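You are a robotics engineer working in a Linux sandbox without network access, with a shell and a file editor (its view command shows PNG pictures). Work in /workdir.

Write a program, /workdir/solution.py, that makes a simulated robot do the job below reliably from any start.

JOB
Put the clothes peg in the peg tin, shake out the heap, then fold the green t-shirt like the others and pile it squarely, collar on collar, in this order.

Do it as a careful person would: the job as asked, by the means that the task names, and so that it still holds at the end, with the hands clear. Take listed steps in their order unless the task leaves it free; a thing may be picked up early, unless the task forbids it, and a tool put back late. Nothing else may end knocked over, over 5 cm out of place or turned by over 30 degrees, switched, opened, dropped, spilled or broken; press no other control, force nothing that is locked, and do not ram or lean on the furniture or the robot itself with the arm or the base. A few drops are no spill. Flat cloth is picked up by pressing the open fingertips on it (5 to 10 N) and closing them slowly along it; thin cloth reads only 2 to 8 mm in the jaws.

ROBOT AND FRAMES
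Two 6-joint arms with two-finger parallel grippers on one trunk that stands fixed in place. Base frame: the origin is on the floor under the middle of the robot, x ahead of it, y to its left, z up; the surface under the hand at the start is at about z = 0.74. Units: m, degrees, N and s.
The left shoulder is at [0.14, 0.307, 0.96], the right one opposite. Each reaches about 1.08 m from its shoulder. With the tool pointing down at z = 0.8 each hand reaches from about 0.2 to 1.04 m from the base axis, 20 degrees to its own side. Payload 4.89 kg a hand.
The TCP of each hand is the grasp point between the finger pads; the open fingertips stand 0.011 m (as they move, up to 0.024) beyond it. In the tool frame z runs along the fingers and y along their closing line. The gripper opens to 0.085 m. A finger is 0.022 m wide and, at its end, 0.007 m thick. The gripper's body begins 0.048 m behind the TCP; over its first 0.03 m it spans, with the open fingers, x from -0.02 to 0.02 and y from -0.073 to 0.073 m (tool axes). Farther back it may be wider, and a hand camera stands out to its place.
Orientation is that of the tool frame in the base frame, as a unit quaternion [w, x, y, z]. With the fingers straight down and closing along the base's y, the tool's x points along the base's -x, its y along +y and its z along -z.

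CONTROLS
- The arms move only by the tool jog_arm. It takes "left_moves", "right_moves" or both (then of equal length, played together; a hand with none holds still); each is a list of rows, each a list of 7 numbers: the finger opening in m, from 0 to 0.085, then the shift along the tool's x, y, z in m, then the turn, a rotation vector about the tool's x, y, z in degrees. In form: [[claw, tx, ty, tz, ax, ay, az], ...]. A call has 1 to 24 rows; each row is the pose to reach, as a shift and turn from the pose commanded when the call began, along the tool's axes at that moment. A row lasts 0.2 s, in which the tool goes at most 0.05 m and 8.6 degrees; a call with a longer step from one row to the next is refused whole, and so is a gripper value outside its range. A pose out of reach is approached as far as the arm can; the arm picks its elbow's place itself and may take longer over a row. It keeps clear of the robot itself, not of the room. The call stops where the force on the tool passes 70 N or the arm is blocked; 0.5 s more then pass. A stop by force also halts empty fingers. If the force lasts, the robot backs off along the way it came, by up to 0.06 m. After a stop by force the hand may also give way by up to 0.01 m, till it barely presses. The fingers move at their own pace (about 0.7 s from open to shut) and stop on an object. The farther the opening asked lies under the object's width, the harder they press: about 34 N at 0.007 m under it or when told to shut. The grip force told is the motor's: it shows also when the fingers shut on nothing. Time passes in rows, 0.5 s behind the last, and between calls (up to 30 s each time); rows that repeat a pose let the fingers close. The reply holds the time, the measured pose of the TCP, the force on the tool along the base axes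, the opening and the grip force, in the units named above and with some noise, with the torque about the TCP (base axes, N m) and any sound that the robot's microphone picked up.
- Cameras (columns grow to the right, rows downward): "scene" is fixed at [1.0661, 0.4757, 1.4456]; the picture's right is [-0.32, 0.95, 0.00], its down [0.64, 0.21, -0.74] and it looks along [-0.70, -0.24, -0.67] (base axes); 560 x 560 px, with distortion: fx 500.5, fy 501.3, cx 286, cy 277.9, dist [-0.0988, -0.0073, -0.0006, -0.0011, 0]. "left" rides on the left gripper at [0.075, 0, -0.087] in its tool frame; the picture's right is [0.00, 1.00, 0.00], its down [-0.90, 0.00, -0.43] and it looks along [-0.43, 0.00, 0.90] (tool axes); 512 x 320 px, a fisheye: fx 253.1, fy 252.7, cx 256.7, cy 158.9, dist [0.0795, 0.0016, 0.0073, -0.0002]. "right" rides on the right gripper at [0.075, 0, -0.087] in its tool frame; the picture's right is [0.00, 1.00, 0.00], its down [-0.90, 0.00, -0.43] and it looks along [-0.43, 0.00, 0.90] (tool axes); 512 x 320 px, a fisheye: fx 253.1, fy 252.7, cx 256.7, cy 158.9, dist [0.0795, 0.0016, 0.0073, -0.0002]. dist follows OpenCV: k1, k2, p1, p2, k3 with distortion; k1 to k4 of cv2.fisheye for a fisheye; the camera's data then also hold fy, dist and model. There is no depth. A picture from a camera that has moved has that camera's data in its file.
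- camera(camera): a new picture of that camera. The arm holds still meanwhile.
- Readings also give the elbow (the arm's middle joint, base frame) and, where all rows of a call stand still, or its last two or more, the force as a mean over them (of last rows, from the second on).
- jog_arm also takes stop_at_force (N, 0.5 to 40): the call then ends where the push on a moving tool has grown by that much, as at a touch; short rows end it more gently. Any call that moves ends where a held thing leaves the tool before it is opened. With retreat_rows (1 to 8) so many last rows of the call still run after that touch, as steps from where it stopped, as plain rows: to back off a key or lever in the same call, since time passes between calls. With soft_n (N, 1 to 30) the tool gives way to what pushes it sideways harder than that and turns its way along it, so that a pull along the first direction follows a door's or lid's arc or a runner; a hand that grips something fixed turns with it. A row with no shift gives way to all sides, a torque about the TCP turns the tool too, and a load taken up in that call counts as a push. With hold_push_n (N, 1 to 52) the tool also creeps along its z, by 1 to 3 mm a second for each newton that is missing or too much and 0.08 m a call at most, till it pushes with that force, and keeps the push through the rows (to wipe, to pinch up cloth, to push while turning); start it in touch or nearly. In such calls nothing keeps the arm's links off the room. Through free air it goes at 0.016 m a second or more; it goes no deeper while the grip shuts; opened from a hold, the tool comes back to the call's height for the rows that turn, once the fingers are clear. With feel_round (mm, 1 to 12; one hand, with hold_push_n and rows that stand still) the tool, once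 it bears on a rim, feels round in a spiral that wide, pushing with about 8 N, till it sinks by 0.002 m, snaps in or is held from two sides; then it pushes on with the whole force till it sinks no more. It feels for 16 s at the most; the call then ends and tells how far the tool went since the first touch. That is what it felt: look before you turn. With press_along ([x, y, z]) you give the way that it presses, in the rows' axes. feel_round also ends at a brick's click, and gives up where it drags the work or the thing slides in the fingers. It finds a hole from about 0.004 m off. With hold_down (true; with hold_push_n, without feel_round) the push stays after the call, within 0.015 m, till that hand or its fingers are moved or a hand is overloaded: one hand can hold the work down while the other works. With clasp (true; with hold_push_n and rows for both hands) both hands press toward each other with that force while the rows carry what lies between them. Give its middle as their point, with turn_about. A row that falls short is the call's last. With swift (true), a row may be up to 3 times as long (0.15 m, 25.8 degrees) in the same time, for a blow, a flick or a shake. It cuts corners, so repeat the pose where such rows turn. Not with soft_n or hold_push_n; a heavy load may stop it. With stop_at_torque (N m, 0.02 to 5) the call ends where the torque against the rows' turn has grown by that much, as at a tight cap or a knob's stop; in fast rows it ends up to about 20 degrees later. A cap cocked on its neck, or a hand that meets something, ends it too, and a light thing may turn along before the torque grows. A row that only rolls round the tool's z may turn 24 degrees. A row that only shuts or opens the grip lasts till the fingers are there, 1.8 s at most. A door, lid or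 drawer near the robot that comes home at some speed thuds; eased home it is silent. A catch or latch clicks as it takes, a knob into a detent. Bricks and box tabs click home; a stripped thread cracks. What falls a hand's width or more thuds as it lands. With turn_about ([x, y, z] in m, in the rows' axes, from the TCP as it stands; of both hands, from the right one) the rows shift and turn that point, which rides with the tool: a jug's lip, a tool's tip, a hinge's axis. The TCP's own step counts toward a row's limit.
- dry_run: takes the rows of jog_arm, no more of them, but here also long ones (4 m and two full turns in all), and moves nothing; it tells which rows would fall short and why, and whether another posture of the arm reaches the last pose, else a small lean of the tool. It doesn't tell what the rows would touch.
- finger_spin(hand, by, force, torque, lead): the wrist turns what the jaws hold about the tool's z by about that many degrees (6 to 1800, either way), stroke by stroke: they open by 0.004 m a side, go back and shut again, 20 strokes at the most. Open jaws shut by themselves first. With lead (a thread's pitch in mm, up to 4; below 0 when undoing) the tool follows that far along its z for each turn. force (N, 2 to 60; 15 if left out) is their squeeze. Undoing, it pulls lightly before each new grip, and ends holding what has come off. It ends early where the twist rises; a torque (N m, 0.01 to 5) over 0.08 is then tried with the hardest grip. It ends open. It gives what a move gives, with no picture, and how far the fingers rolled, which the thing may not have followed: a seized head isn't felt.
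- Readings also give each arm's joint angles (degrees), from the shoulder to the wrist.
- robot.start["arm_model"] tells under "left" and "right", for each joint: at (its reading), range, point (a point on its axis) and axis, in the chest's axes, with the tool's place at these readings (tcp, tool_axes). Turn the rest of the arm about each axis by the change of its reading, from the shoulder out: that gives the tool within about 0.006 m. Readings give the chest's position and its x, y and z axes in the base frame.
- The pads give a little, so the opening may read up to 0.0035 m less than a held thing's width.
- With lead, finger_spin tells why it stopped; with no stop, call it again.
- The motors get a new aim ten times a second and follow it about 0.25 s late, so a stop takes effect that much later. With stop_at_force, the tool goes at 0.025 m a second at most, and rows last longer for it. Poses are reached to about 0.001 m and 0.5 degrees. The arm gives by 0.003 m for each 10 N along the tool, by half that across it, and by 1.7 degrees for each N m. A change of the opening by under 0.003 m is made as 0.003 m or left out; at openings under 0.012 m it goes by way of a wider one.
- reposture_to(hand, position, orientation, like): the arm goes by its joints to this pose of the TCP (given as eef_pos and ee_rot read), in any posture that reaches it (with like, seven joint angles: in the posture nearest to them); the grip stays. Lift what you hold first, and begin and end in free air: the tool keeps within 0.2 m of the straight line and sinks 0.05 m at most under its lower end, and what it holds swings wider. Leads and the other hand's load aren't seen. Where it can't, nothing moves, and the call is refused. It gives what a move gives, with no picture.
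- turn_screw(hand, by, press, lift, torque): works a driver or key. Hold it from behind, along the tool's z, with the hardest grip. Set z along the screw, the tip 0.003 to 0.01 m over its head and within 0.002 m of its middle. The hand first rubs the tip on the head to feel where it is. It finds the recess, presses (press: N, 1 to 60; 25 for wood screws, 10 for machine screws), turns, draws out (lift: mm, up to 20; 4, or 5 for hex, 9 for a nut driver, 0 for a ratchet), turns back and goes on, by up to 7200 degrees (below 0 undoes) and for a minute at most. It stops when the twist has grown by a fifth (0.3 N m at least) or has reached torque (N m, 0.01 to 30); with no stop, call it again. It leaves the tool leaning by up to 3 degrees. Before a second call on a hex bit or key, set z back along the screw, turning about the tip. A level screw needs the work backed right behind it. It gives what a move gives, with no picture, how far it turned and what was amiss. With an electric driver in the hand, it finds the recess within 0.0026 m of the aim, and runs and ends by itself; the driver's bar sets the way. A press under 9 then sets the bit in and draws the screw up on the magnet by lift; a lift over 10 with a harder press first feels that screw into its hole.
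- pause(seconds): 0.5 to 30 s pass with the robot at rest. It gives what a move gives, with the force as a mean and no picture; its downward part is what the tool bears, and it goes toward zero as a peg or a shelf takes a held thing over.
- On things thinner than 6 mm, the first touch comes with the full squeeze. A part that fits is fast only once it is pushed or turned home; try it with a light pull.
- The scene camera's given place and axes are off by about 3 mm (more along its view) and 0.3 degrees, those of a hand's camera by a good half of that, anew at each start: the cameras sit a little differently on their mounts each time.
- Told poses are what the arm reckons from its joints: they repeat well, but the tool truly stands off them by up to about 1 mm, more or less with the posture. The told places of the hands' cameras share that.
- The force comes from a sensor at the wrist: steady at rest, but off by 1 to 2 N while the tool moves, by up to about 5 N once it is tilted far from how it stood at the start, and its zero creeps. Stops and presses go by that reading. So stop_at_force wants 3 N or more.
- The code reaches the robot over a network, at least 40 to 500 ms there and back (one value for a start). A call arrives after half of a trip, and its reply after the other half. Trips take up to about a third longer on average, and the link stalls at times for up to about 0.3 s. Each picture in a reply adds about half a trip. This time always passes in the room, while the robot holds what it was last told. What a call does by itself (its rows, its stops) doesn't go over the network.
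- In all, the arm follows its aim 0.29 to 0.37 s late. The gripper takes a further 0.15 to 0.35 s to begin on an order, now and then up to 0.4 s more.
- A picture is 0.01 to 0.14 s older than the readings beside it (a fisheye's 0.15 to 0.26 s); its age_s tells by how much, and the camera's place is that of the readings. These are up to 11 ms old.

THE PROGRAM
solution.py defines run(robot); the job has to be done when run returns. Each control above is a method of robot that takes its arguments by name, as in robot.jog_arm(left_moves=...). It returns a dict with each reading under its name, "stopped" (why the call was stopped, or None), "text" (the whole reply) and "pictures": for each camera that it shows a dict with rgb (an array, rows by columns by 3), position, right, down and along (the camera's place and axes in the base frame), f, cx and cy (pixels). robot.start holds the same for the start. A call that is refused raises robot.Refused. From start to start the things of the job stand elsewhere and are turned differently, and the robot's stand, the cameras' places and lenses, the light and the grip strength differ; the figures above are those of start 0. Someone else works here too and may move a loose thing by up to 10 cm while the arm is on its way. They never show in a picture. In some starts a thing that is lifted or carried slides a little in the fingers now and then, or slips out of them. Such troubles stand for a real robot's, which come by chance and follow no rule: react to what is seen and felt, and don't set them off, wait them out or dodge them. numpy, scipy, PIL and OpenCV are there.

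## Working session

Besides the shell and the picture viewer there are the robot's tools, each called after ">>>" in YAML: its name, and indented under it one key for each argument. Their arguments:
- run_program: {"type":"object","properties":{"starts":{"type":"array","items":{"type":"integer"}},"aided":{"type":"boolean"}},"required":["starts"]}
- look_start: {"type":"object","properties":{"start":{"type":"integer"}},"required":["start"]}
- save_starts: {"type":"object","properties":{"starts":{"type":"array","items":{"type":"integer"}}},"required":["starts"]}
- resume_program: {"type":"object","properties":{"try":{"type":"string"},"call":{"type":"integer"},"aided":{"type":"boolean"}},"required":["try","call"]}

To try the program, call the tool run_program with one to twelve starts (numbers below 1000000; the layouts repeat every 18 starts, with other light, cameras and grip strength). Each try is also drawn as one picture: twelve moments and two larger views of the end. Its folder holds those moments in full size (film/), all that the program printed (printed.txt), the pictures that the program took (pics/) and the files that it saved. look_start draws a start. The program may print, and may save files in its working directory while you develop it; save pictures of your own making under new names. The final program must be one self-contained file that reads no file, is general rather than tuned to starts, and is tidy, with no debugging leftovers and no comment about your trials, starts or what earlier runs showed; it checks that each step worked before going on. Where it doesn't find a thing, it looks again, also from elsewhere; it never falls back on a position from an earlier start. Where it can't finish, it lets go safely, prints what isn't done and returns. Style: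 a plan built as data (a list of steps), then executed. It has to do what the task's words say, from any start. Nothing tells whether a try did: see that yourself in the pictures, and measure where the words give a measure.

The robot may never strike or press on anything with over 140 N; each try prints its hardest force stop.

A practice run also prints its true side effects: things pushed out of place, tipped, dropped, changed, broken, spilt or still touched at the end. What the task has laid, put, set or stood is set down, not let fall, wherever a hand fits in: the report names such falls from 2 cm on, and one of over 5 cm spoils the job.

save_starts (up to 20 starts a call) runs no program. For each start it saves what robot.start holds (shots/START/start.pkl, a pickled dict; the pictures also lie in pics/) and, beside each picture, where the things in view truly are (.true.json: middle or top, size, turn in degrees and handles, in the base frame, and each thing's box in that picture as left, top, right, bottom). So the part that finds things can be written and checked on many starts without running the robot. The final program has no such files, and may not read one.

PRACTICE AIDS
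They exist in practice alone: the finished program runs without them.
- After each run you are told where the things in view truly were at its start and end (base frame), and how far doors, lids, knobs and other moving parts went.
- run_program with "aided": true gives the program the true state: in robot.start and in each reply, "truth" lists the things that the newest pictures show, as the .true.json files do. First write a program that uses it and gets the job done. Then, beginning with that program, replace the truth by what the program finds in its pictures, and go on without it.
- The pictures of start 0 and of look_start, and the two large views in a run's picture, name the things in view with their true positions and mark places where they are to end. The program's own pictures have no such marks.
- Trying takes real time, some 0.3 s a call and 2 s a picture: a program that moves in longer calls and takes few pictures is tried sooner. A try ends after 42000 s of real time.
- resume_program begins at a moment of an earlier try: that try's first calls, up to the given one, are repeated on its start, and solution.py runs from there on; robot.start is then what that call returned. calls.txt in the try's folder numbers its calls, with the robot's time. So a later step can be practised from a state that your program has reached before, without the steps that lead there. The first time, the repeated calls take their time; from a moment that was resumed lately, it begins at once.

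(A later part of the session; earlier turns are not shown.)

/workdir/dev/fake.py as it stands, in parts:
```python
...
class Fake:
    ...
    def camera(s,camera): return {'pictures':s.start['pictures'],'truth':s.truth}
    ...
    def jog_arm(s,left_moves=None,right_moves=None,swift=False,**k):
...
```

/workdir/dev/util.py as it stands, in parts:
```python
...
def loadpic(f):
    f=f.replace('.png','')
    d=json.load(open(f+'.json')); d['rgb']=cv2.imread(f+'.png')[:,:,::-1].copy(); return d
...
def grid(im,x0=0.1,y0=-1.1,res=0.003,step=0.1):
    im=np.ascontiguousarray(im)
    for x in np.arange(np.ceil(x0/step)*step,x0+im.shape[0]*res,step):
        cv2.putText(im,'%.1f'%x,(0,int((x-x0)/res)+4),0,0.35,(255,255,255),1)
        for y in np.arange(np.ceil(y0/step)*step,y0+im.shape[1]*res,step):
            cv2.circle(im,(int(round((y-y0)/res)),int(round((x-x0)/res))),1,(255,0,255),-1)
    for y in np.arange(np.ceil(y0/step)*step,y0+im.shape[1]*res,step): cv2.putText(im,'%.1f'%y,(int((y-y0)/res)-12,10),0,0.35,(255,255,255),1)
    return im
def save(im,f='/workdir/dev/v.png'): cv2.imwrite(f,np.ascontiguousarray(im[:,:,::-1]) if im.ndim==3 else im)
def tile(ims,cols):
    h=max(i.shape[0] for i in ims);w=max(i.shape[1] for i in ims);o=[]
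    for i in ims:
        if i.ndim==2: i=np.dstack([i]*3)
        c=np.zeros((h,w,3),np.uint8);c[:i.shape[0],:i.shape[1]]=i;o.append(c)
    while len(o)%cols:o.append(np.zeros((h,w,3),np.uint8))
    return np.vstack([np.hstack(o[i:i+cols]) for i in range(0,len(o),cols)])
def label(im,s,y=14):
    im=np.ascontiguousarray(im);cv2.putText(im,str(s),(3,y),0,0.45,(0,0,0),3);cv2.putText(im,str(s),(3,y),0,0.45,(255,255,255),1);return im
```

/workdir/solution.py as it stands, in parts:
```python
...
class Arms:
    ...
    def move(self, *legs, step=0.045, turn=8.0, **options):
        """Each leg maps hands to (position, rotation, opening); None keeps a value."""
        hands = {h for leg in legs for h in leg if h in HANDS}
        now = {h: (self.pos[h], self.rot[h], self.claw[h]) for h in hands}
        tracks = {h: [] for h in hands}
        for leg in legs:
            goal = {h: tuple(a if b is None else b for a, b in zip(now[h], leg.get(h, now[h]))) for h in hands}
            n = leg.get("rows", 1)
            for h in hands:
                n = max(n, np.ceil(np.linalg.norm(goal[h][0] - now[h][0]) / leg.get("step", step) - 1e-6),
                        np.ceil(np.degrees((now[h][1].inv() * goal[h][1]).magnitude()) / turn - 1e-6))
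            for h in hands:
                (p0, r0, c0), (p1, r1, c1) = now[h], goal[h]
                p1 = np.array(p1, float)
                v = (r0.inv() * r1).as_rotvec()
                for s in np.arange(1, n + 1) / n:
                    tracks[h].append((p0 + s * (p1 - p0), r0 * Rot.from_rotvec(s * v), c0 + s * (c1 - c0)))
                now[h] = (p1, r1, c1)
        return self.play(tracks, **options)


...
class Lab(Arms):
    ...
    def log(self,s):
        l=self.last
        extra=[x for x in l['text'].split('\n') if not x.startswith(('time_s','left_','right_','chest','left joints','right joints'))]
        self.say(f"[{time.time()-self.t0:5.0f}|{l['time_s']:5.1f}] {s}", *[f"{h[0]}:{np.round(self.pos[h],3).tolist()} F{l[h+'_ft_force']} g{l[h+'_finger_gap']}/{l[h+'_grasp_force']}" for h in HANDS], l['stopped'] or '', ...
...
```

View /workdir/dev/v.png

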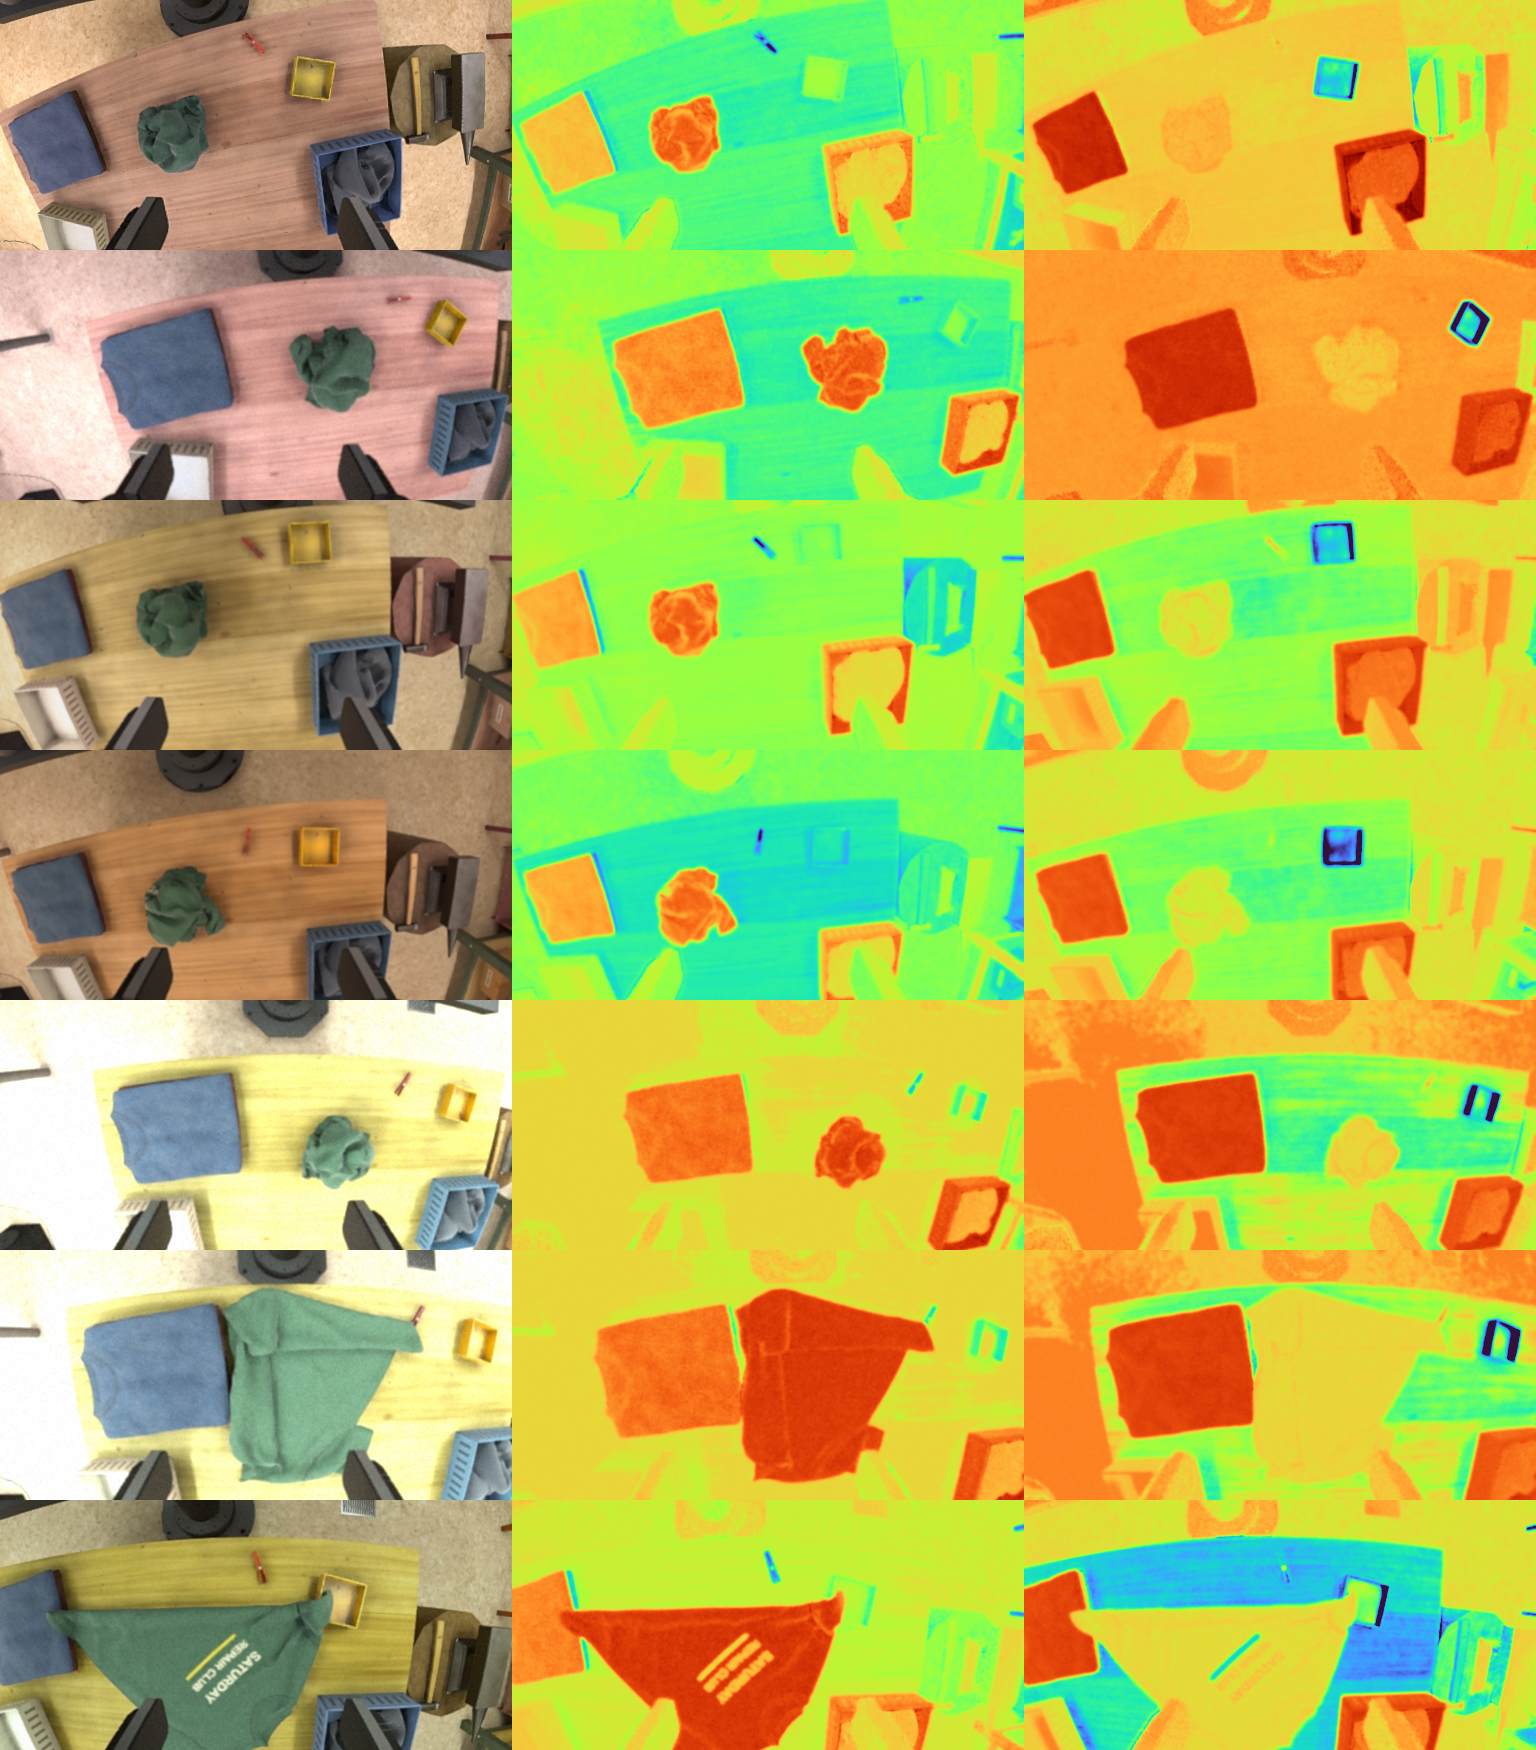

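```bash
cd /workdir && mkdir -p src && cat > src/a_head.py <<'E'
"""Puts the peg in its tin, shakes out the green t-shirt, folds it and lays it on the pile.

The shirt is opened with the help of gravity: hanging from anywhere, its lowest point is a corner, and
from corner to corner the hands work their way to the hem. Each fold is made by pinching the shirt at
both ends of the crease, lifting it and laying it down again; the last one is laid straight on the pile.
Lengths are in metres and angles in degrees.
"""
from collections import namedtuple

import cv2
import numpy as np
from scipy import ndimage
from scipy.optimize import least_squares
from scipy.spatial.transform import Rotation

HANDS = ("left", "right")
SIDE = {"left": 1.0, "right": -1.0}
OTHER = {"left": "right", "right": "left"}
OPEN, SHUT = 0.085, 0.0
UP = np.array([0.0, 0.0, 1.0])
ROUGH_TABLE_HEIGHT = 0.74


class Setback(Exception):
    """A step didn't bring about what it should."""


# ---------------------------------------------------------------- plane geometry

def heading(angle):
    return np.array([np.cos(np.radians(angle)), np.sin(np.radians(angle))])


def bearing(vector):
    return np.degrees(np.arctan2(vector[1], vector[0]))


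def wrap(angle, period=360.0):
    return (angle + period / 2) % period - period / 2


def length(vector):
    return np.linalg.norm(vector, axis=-1)


def unit(vector):
    return vector / (length(vector)[..., None] + 1e-12)


class Frame:
    """An origin and a direction in the plane of the table."""

    def __init__(self, origin, angle):
        self.origin = np.array(origin, float)
        self.angle = float(angle)
        self.axes = np.array([heading(angle), heading(angle + 90)])

    def base(self, local):
        return self.origin + np.asarray(local, float) @ self.axes

    def local(self, base):
        return (np.asarray(base, float)[..., :2] - self.origin) @ self.axes.T


def bounding_box(points):
    """The smallest rectangle round the points: its frame, with x along the long side, and its size."""
    middle, size, angle = cv2.minAreaRect((points * 1000).astype(np.float32))
    return Frame(np.array(middle) / 1000, angle + 90 * (size[1] > size[0])), np.sort(size)[::-1] / 1000


def extreme(points, direction, depth=0.008):
    """The middle of the points that lie farthest in a direction."""
    reach = points @ unit(np.asarray(direction, float))
    return points[reach > reach.max() - depth].mean(0)


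def along_lines(corners, spacing=0.01):
    corners = np.asarray(corners, float)
    return np.vstack([np.linspace(a, b, max(2, int(length(b - a) / spacing) + 1))
                      for a, b in zip(corners, corners[1:])])
E
cat > src/b_arms.py <<'E'


# ---------------------------------------------------------------- arms

Goal = namedtuple("Goal", "position rotation opening", defaults=(None, None, None))
Pace = namedtuple("Pace", "step turn")
GENTLE, STEADY, BRISK, FLING = Pace(0.025, 8), Pace(0.045, 8), Pace(0.09, 20), Pace(0.146, 25)


def pointing_down(yaw=0.0, pitch=0.0, roll=0.0):
    """At yaw 0 the fingers close along y; pitch swings them ahead and roll to the left."""
    return Rotation.from_euler("yxz", [-pitch, roll, yaw], degrees=True) * Rotation.from_quat([0, 1, 0, 0])


class Reach:
    """What one arm can reach, and how far its tool has to lean for that."""

    SIDE_OFFSET, WRIST_LINK, TOOL_LENGTH = 0.134, 0.1, 0.242
    SPAN = (0.22, 0.802)
    LEANS = np.radians(np.arange(-40.0, 100.1, 1.0))

    def __init__(self, start, hand):
        self.side = SIDE[hand]
        self.shoulder = np.add(start["chest position"], start["arm_model"][hand]["point"][0])

    def azimuth(self, points):
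        """The direction of the arm's plane, in radians, with the wrist over these points."""
        offset = np.asarray(points)[..., :2] - self.shoulder[:2]
        return (np.arctan2(offset[..., 1], offset[..., 0])
                + self.side * np.arcsin(np.minimum(1, self.SIDE_OFFSET / length(offset))))

    def across(self, points):
        angle = self.azimuth(points)
        return np.stack([-np.sin(angle), np.cos(angle), np.zeros_like(angle)], -1)

    def lean(self, points, rotations, table):
        """The rotations, leant as little as the arm needs, and how far each point stays out of reach."""
        axis = -self.across(points)[:, None]
        wished = rotations.apply(UP).reshape(-1, 1, 3)
        cos, sin = np.cos(self.LEANS)[:, None], np.sin(self.LEANS)[:, None]
        tool = wished * cos + np.cross(axis, wished) * sin + axis * (axis * wished).sum(-1)[..., None] * (1 - cos)
        wrist = points[:, None] - self.TOOL_LENGTH * tool
        across = self.across(wrist)
        forearm_end = wrist - self.WRIST_LINK * unit(np.cross(tool, across))
        arm = forearm_end - self.shoulder
        span = length(arm - across * (arm * across).sum(-1)[..., None])
        miss = np.maximum(0, np.maximum(span - self.SPAN[1], self.SPAN[0] - span))
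        miss += 5 * np.maximum(0, table + 0.135 - forearm_end[..., 2])
        best = np.argmin(miss + 0.01 * np.abs(self.LEANS), axis=1)
        leant = Rotation.from_rotvec(axis[:, 0] * self.LEANS[best, None]) * rotations
        return leant, miss[np.arange(len(best)), best]


class Arms:
    """Moves both hands through goals given in the base frame."""

    def __init__(self, robot):
        self.robot = robot
        self.table = ROUGH_TABLE_HEIGHT
        self.reach = {hand: Reach(robot.start, hand) for hand in HANDS}
        self.read(robot.start)
        self.wished = dict(self.rotation)
        self.opening = {hand: min(OPEN, self.gap(hand)) for hand in HANDS}

    def read(self, reply):
        self.reply = reply
        self.position = {hand: np.array(reply[hand + "_eef_pos"], float) for hand in HANDS}
        self.rotation = {hand: Rotation.from_quat(np.roll(reply[hand + "_ee_rot"], -1)) for hand in HANDS}

    def gap(self, hand):
        return self.reply[hand + "_finger_gap"]

    def force(self, hand):
        return np.array(self.reply.get(hand + "_mean force", self.reply[hand + "_ft_force"]), float)

    def holds(self, hand):
        return self.opening[hand] == SHUT and 0.0006 < self.gap(hand) < 0.03

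    def shortfall(self, hand, point):
        return self.reach[hand].lean(np.array([point], float), pointing_down(), self.table)[1][0]

    def easy_yaw(self, hand, point, yaw, period=180.0):
        """Of the yaws that come to the same for the fingers, the one nearest the middle of the wrist's range."""
        middle = np.degrees(self.reach[hand].azimuth(point)) - 25 * SIDE[hand]
        return middle + wrap(yaw - middle, period)

    def leg_rows(self, starts, goals, pace, least):
        """Rows along one straight leg, spaced so that no hand goes or turns faster than the pace."""
        def poses(hand, parts):
            start, goal = starts[hand], goals[hand]
            points = start.position + parts[:, None] * (goal.position - start.position)
            turn = Rotation.from_rotvec(parts[:, None] * (start.rotation.inv() * goal.rotation).as_rotvec())
            return points, self.reach[hand].lean(points, start.rotation * turn, self.table)[0]

        fine = np.linspace(0, 1, 21)
        effort = np.full(len(fine) - 1, least / (len(fine) - 1))
        for hand in starts:
            points, turns = poses(hand, fine)
            effort = np.max([effort, length(np.diff(points, axis=0)) / pace.step,
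                             np.degrees((turns[:-1].inv() * turns[1:]).magnitude()) / pace.turn], axis=0)
        effort = np.r_[0, np.cumsum(effort)]
        parts = np.interp(np.linspace(0, effort[-1], int(np.ceil(effort[-1] - 1e-6)) + 1)[1:], effort, fine)
        return {hand: list(zip(*poses(hand, parts), np.interp(parts, [0, 1], [starts[hand].opening,
                                                                             goals[hand].opening])))
                for hand in starts}

    def move(self, *legs, pace=BRISK, **options):
        """Each leg maps hands to goals; it may also give its own "pace" and its least number of "rows"."""
        now = {hand: Goal(self.position[hand], self.wished[hand], self.opening[hand])
               for hand in HANDS if any(hand in leg for leg in legs)}
        tracks = {hand: [] for hand in now}
        for leg in legs:
            goals = {hand: Goal(*(old if new is None else new for old, new in zip(now[hand], leg.get(hand, Goal()))))
                     for hand in now}
            for hand, rows in self.leg_rows(now, goals, leg.get("pace", pace), leg.get("rows", 1)).items():
                tracks[hand] += rows
            now = goals
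        self.wished.update({hand: goal.rotation for hand, goal in now.items()})
        if any(leg.get("pace", pace).step > STEADY.step for leg in legs):
            options["swift"] = True
        count = len(next(iter(tracks.values())))
        for first in range(0, count, 24):
            moves = {hand + "_moves": self.jog_rows(hand, rows[first:first + 24], "swift" in options)
                     for hand, rows in tracks.items()}
            self.read(self.robot.jog_arm(**moves, **options))
            self.opening.update({hand: moves[hand + "_moves"][-1][0] for hand in tracks})
            if self.reply["stopped"]:
                if "stop_at_force" not in options:
                    raise Setback("a move was cut short: " + self.reply["stopped"])
                return True
        return False

    def jog_rows(self, hand, poses, swift):
        """Poses as rows of jog_arm, held within its limits for one row."""
        longest, widest = (0.149, np.radians(25.5)) if swift else (0.0495, np.radians(8.5))
        position, rotation = self.position[hand], self.rotation[hand]
        back = rotation.inv()
        rows = []
        for point, turn, opening in poses:
            shift, swing = point - position, (rotation.inv() * turn).as_rotvec()
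            position = position + shift * min(1, longest / (length(shift) + 1e-12))
            rotation = rotation * Rotation.from_rotvec(swing * min(1, widest / (length(swing) + 1e-12)))
            rows.append([float(opening)] + back.apply(position - self.position[hand]).tolist()
                        + (back * rotation).as_rotvec(degrees=True).tolist())
        return rows

    def shifted(self, hands, shift, opening=None):
        return {hand: Goal(self.position[hand] + shift, None, opening) for hand in hands}

    def touch_down(self, hand, depth):
        """Lowers a hand till it touches; gives the height of its fingertips there."""
        before = self.force(hand)[2]
        if not self.move(self.shifted([hand], -depth * UP), pace=Pace(0.003, 8), stop_at_force=4):
            raise Setback("the hand found nothing to touch")
        give = 0.0003 * np.clip(self.force(hand)[2] - before, 0, 10)
        DBG('touch', hand, self.position[hand], self.force(hand)[2] - before)  #dbg
        return self.position[hand][2] - fingertip_reach(self.gap(hand))


def fingertip_reach(opening):
    """How far the fingertips stand beyond the TCP."""
    return np.interp(opening, [0, 0.02, 0.04, 0.06, 0.075, OPEN], [0.024, 0.024, 0.0225, 0.019, 0.015, 0.011])
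E
sed -i '/give = 0.0003/d' src/b_arms.py; sed -i 's/^        before = self.force(hand)\[2\]$/        before = self.force(hand)[2]  #dbg/' src/b_arms.py
cat > src/c_see.py <<'E'


# ---------------------------------------------------------------- pictures

OPEN_FINGERS = [np.array(outline) for outline in (
    [[0, 300], [48, 250], [105, 246], [148, 190], [175, 192], [177, 235], [160, 305], [352, 305], [335, 235],
     [338, 190], [364, 189], [410, 245], [465, 247], [511, 300], [511, 319], [0, 319]],)]
FINGERS_FIRST_ROW = 160


def grown(mask, pixels):
    disc = cv2.getStructuringElement(cv2.MORPH_ELLIPSE, (2 * pixels + 1,) * 2)
    return cv2.dilate(mask.astype(np.uint8), disc) > 0


def shrunk(mask, pixels):
    return ~grown(~mask, pixels)


def patches(mask, least=1):
    """The connected parts of a mask, the largest first."""
    _, labels, stats, _ = cv2.connectedComponentsWithStats(mask.astype(np.uint8))
    areas = stats[1:, cv2.CC_STAT_AREA]
    return [labels == index + 1 for index in np.argsort(-areas)[:20] if areas[index] >= least]


class View:
    """A picture with its camera. Colours are told apart by the ratios green : red and blue : green."""

    def __init__(self, picture, fingers_open=True):
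        self.rgb = np.asarray(picture["rgb"], np.float32)
        self.eye = np.array(picture["position"], float)
        self.axes = np.array([picture["right"], picture["down"], picture["along"]], float)
        self.focal = np.array([picture["f"], picture.get("fy", picture["f"])])
        self.middle = np.array([picture["cx"], picture["cy"]])
        self.dist = np.array(picture.get("dist", np.zeros(5)), float)
        self.fisheye = picture.get("model") == "fisheye"
        red, green, blue = np.moveaxis(np.log(cv2.GaussianBlur(self.rgb, (0, 0), 0.8) + 6), -1, 0)
        self.greenness, self.blueness, self.lightness = green - red, blue - green, red
        self.clear = np.ones(red.shape, np.float32)
        if self.fisheye and fingers_open:
            cv2.fillPoly(self.clear, OPEN_FINGERS, 0)
        elif self.fisheye:
            self.clear[FINGERS_FIRST_ROW:] = 0

    def project(self, points):
        """The pixels of points in the base frame; far outside where the lens doesn't see them."""
        x, y, z = np.moveaxis(((points - self.eye) @ self.axes.T).astype(np.float32), -1, 0)
        k = self.dist.tolist()
        if self.fisheye:
            radius = np.hypot(x, y) + 1e-9
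            angle = np.arctan2(radius, z)
            s = angle * angle
            scale = angle * (1 + s * (k[0] + s * (k[1] + s * (k[2] + s * k[3])))) / radius
            x, y, seen = x * scale, y * scale, angle < 1.3
        else:
            x, y = x / np.maximum(z, 1e-2), y / np.maximum(z, 1e-2)
            s = x * x + y * y
            scale = 1 + s * (k[0] + s * (k[1] + s * k[4]))
            x, y, seen = (x * scale + 2 * k[2] * x * y + k[3] * (s + 2 * x * x),
                          y * scale + k[2] * (s + 2 * y * y) + 2 * k[3] * x * y, s < 1.2)
        return np.where(seen[..., None], np.stack([x, y], -1) * self.focal + self.middle, -99).astype(np.float32)

    def shirt(self):
        """The pixels of green cloth."""
        sure = shrunk((self.greenness > 0.12) & (self.blueness < -0.07) & (self.clear > 0), 1)
        if sure.sum() < 50:
            return sure
        greenness, blueness = np.median(self.greenness[sure]), np.median(self.blueness[sure])
        not_blue = self.blueness < blueness + 0.21
        core = grown(shrunk((self.greenness > greenness - 0.2) & not_blue, 1), 1)
        return core | (grown(core, 1) & not_blue & (self.greenness > greenness - 0.29))

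    def pile(self):
        """The pixels of blue things."""
        sure = shrunk((self.blueness > 0.04) & (self.greenness + self.blueness > 0.12), 2)
        if sure.sum() < 50:
            return sure
        cool = self.greenness + self.blueness
        blueness, coolness = np.median(self.blueness[sure]), np.median(cool[sure])
        core = grown(shrunk((self.blueness > blueness - 0.15) & (cool > coolness - 0.25), 1), 1)
        return core | (grown(core, 1) & (cool > coolness - 0.5) & (self.blueness > blueness - 0.35))


class Chart:
    """Pictures laid flat on a level plane, in cells of equal size."""

    def __init__(self, views, height, middle, half_size, cell=0.0025):
        self.views, self.cell = views, cell
        self.corner = np.asarray(middle, float) - half_size
        rows, columns = (np.arange(int(2 * half / cell)) * cell for half in np.broadcast_to(half_size, 2))
        self.grid = self.corner + np.stack(np.meshgrid(rows, columns, indexing="ij"), -1)
        points = np.dstack([self.grid, np.full(self.grid.shape[:2], height)])
        self.pixels = [view.project(points) for view in views]
        self.seen_by = self.layers(lambda view: view.clear) > 0.99
        self.seen = self.seen_by.any(0)
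        distances = np.array([length(self.grid - view.eye[:2]) for view in views])
        self.nearest = np.argmin(distances + 10 * ~self.seen_by, axis=0)

    def layers(self, quantity):
        return np.array([cv2.remap(quantity(view).astype(np.float32), pixels, None, cv2.INTER_LINEAR)
                         for view, pixels in zip(self.views, self.pixels)])

    def of(self, quantity):
        """A quantity in each cell, taken from the camera that is most nearly over it."""
        return np.take_along_axis(self.layers(quantity), self.nearest[None], 0)[0] * self.seen

    def at(self, cells, points):
        index = np.moveaxis((np.asarray(points) - self.corner) / self.cell, -1, 0)
        return ndimage.map_coordinates(np.asarray(cells, np.float32), index, order=1, mode="nearest")

    def cells(self, distance):
        return max(1, int(round(distance / self.cell)))

    def area(self, mask):
        return mask.sum() * self.cell ** 2

    def against_surroundings(self, quantity):
        """For each picture, a quantity less its median over the neighbourhood; NaN where it isn't seen."""
        result = []
        for layer, seen in zip(self.layers(quantity), self.seen_by):
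            if seen.any():
                stride = self.cells(0.015)
                coarse = ndimage.median_filter(np.where(seen, layer, np.median(layer[seen]))[::stride, ::stride], 15)
                layer = layer - cv2.resize(coarse, layer.shape[::-1])
            result.append(np.where(seen, layer, np.nan))
        return np.array(result)

    def agreed(self, masks):
        """Where all pictures that see a place find the same, as they do only at about the plane's height."""
        near = [grown(mask, self.cells(0.012)) | ~seen for mask, seen in zip(masks, self.seen_by)]
        return np.all(near, axis=0) & np.take_along_axis(masks, self.nearest[None], 0)[0]

    def is_whole(self, mask):
        inside = np.zeros_like(mask)
        inside[1:-1, 1:-1] = self.seen[1:-1, 1:-1]
        return not (grown(mask, 2) & ~inside).any()


def find_peg(chart):
    """A slim red thing with nothing but table round it; its frame has x along it."""
    redness = -chart.against_surroundings(lambda view: view.greenness)
    strength = np.nan_to_num(np.take_along_axis(redness, chart.nearest[None], 0)[0])
    red = chart.agreed(redness > 0.09)
    found = []
    for patch in patches(grown(red, chart.cells(0.009))):
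        peak = np.percentile(strength[patch & red], 90)
        frame, size = bounding_box(chart.grid[patch & (strength > 0.35 * peak)])
        rim = grown(patch, chart.cells(0.008)) & ~patch
        if 0.04 < size[0] < 0.095 and size[1] < 0.03 and chart.is_whole(patch):
            found.append((peak - 2 * np.abs(strength[rim]).mean() - 4 * abs(size[0] - 0.072), frame))
    score, frame = max(found, key=lambda entry: entry[0], default=(0, None))
    return frame if score > 0.03 else None


def find_tin(chart):
    """A deep yellow square of about a hand's width."""
    yellowness = -chart.against_surroundings(lambda view: view.blueness)
    strength = np.nan_to_num(np.take_along_axis(yellowness, chart.nearest[None], 0)[0])
    yellow = chart.agreed(yellowness > 0.28)
    found = []
    for patch in patches(grown(yellow, chart.cells(0.02))):
        frame, size = bounding_box(chart.grid[patch & yellow])
        if 0.075 < size[1] and size[0] < 0.15 and chart.is_whole(patch & yellow):
            found.append((np.percentile(strength[patch & yellow], 80) - 5 * np.abs(size - 0.1).sum(), frame))
    return max(found, key=lambda entry: entry[0], default=(0, None))[1]


Pile = namedtuple("Pile", "frame length width")


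def find_pile(chart):
    """The top shirt of the pile; its frame lies in its middle, with x toward the collar."""
    for patch in patches(chart.of(View.pile) > 0.5, 0.05 / chart.cell ** 2):
        points = chart.grid[patch]
        frame, size = bounding_box(points)
        if chart.area(patch) < 0.85 * size.prod() or not 1.15 < size[0] / size[1] < 1.6 or not chart.is_whole(patch):
            continue
        x, y = frame.local(points).T
        flanks = np.abs(y) > 0.38 * size[1]
        if x[flanks].mean() > 0:
            frame, x, y = Frame(frame.origin, frame.angle + 180), -x, -y
        stations = np.linspace(-0.4, 0.3, 15) * size[0]
        edges = np.array([[f(y[np.abs(x - station) < 0.005]) for f in (np.min, np.max)] for station in stations])
        slope, offset = np.polyfit(stations, edges.mean(1), 1)
        frame = Frame(frame.base([0, offset]), frame.angle + np.degrees(slope))
        x = frame.local(points)[:, 0]
        return Pile(Frame(frame.base([(x.min() + x.max()) / 2, 0]), frame.angle), np.ptp(x), np.median(np.diff(edges)))
    return None


def find_table_edge(chart, things):
    """The table's near edge: the sharpest straight change of colour between the robot and the things."""
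    colours = [chart.of(lambda view: view.greenness), chart.of(lambda view: view.blueness)]
    depths, best = np.arange(-0.16, -0.008, 0.004), (-1, None)
    for angle in np.arange(-25, 25.1, 1.0):
        local = Frame([0, 0], angle).local(things)
        frame = Frame(local[:, 0].min() * heading(angle), angle)
        line = np.stack(np.meshgrid(depths, np.linspace(local[:, 1].min(), local[:, 1].max(), 40), indexing="ij"), -1)
        inner, outer = frame.base(line + [0.007, 0]), frame.base(line - [0.007, 0])
        seen = (chart.at(chart.seen, inner) > 0.99) & (chart.at(chart.seen, outer) > 0.99)
        steps = [np.clip(chart.at(colour, inner) - chart.at(colour, outer), -0.12, 0.12) * seen for colour in colours]
        score = np.hypot(*np.mean(steps, axis=2))
        if score.max() > best[0]:
            best = (score.max(), Frame(frame.base([depths[score.argmax()], 0]), angle))
    return best[1]


class Outline:
    """The green shirt as it is seen from above."""

    def __init__(self, chart):
        self.chart = chart
        self.green = chart.of(View.shirt) > 0.5
        parts = patches(shrunk(grown(self.green, 2), 2), 0.001 / chart.cell ** 2)
        if not parts:
            raise Setback("the green t-shirt isn't in view")
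        self.mask = ndimage.binary_fill_holes(parts[0])
        self.points = chart.grid[self.mask]
        self.middle = self.points.mean(0)
        self.area = chart.area(self.mask)
        inside, outside = (cv2.distanceTransform(mask.astype(np.uint8), cv2.DIST_L2, 5)
                           for mask in (self.mask, ~self.mask))
        self.depths = cv2.GaussianBlur(inside - outside, (0, 0), 1) * chart.cell

    def depth(self, points):
        """How far points lie inside the outline; negative outside."""
        return self.chart.at(self.depths, points)
E
cat > dev/build.py <<'E'
import glob,sys,re
def source(dbg=True):
    s=''.join(open(f).read() for f in sorted(glob.glob('/workdir/src/*.py')))
    if not dbg: s=''.join(l for l in s.splitlines(True) if not l.rstrip().endswith('#dbg'))
    return s
if __name__=='__main__':
    if sys.argv[1:]==['final']: s=source(False)
    else: s=source()+open('/workdir/dev/hook.py').read()+''.join(open(f).read() for f in sys.argv[1:])
    open('/workdir/solution.py','w').write(s);compile(s,'solution.py','exec');print(len(s.splitlines()),'lines')
E
cat > dev/u.py <<'E'
import sys,json,pickle,glob,os,time
sys.path.insert(0,'/workdir/dev')
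from util import loadpic,save,tile,label
import build
def DBG(*a): pass
def SHOW(*a,**k): pass
exec(compile(build.source(),'src','exec'))
np.set_printoptions(precision=3,suppress=True,linewidth=200)
def truth(s):
    T={}
    for c in ['scene','left','right']:
        for t in json.load(open(f'/workdir/shots/{s}/pics/000_{c}.true.json'))['things']:
            if 'centre' in t:T[t['name']]=t
    return T
def rgb(ch): return np.ascontiguousarray(np.dstack([ch.of(lambda v:v.rgb[...,k]) for k in range(3)]).astype(np.uint8))
def px(ch,p): q=(np.asarray(p)[:2]-ch.corner)/ch.cell; return (int(round(q[1])),int(round(q[0])))
def poly(im,ch,pts,col=(255,0,0),closed=False): cv2.polylines(im,[np.array([px(ch,p) for p in pts])],closed,col,1)
def box(im,ch,f,l,w,col=(255,0,0)): poly(im,ch,f.base(np.array([[1,0],[0,0],[1,0],[1,1],[-1,1],[-1,-1],[1,-1]])*[l/2,w/2]),col,True)
E
cat > dev/a.py <<'E'
from u import *
ims=[]
for s in range(18):
    d=f'/workdir/runs/{"003" if s<12 else "005"}_start{s}'
    T=truth(s);z=T['clothes peg']['foot_top_z'][0]
    V=[View(loadpic(sorted(glob.glob(d+f'/pics/*{c}.png'))[-1])) for c in HANDS]
    t=time.time()
    ch=Chart(V,0.745,[0.65,0],np.array([0.55,1.0]),0.004);c2=Chart(V,0.78,[0.65,0],np.array([0.55,1.0]),0.004)
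    peg=find_peg(ch);tin=find_tin(c2);pile=find_pile(c2);o=Outline(c2)
    im=rgb(ch);msg=''
    if peg: box(im,ch,peg,.074,.015,(0,0,255));msg+=f" peg {peg.origin-T['clothes peg']['centre'][:2]} {wrap(peg.angle-T['clothes peg']['yaw'],180):.0f}"
    if tin: box(im,ch,tin,.1,.1)
    if tin and 'peg tin' in T: msg+=f" tin {tin.origin-T['peg tin']['centre'][:2]} {wrap(tin.angle-T['peg tin']['yaw'],90):.0f}"
    if pile:
        box(im,ch,*pile);th=np.vstack([pile.frame.base(np.array([[1,1],[-1,1],[-1,-1],[1,-1]])*[pile.length/2,pile.width/2]),o.middle]+[x.origin for x in (peg,tin) if x])
        e=find_table_edge(ch,th);poly(im,ch,e.base([[0,-1],[0,1]]))
        msg+=f' t={time.time()-t:.1f} edge {e.origin} {e.angle}'
        p=find_pile(Chart(V[1:],z+0.037,pile.frame.origin,0.3))
        if p: msg+=f' pile {p.frame.origin} {wrap(p.frame.angle):.1f} {p.length:.3f} {p.width:.3f}'
        if 'folded blue t-shirt' in T: msg+=str(T['folded blue t-shirt']['centre'][:2])+str(wrap(T['folded blue t-shirt']['yaw']+90))
    print(s,msg);ims.append(label(im[:200,:450],s))
save(tile(ims,4))
E
cd dev; python3 a.py
```

```text
0  peg [-0.003 -0.003] 2 tin [-0.003 -0.001] -0 t=0.2 edge [ 0.351 -0.068] -11.0 pile [ 0.492 -0.38 ] -96.1 0.350 0.269
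1  peg [0.175 0.396] -88 tin [ 0.009 -0.026] -1 t=0.2 edge [0.22  0.047] 12.0
2  peg [-0.01  -0.006] -1 t=0.2 edge [0.334 0.023] 4.0 pile [ 0.511 -0.366] -85.5 0.355 0.269
3  peg [-0.003 -0.   ] -2 t=0.2 edge [ 0.497 -0.097] -11.0 pile [ 0.625 -0.326] -98.9 0.350 0.267[0.627, -0.332]-99.0
4  peg [-0.006 -0.005] -5 tin [-0.003 -0.002] 0 t=0.1 edge [ 0.356 -0.037] -6.0 pile [ 0.515 -0.421] -90.8 0.351 0.267[0.518, -0.422]-91.0
5  peg [-0.005  0.003] -0 tin [-0.004 -0.004] 1 t=0.1 edge [ 0.447 -0.039] -5.0 pile [ 0.617 -0.425] -95.2 0.349 0.267
6  peg [-0.001 -0.   ] 0 tin [ 0.    -0.004] -0
7  peg [-0.001 -0.002] 6
8  peg [-0.004 -0.002] 2
9  peg [ 0.    -0.006] -10
10  peg [-0.004 -0.006] -1 tin [ 0.003 -0.003] -3
11  peg [ 0.005 -0.001] -4 tin [ 0.005 -0.004] 0 t=0.1 edge [0.3   0.053] 10.0 pile [ 0.522 -0.361] -81.7 0.348 0.267
12  peg [-0.002 -0.006] 0 tin [-0.003 -0.009] -0 t=0.2 edge [0.298 0.069] 13.0
13  peg [-0.002 -0.   ] -2 tin [-0.002 -0.004] -0 t=0.2 edge [0.257 0.036] 8.0 pile [ 0.523 -0.482] 103.5 0.350 0.272
14  peg [-0.003 -0.006] -1 tin [-0.    -0.007] -1 t=0.2 edge [0.222 0.027] 7.0 pile [ 0.502 -0.752] -80.9 0.349 0.267
15  peg [-0.005 -0.005] 3 tin [ 0.001 -0.014] -2 t=0.2 edge [0.378 0.04 ] 6.0[0.614, -0.378]-82.0
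16  peg [-0.004 -0.004] 1 t=0.2 edge [0.299 0.005] 1.0 pile [ 0.501 -0.407] -81.2 0.348 0.266
17  peg [-0.008 -0.   ] 1 tin [-0.004 -0.005] 0 t=0.2 edge [0.351 0.012] 2.0 pile [ 0.548 -0.373] 96.9 0.351 0.273
```

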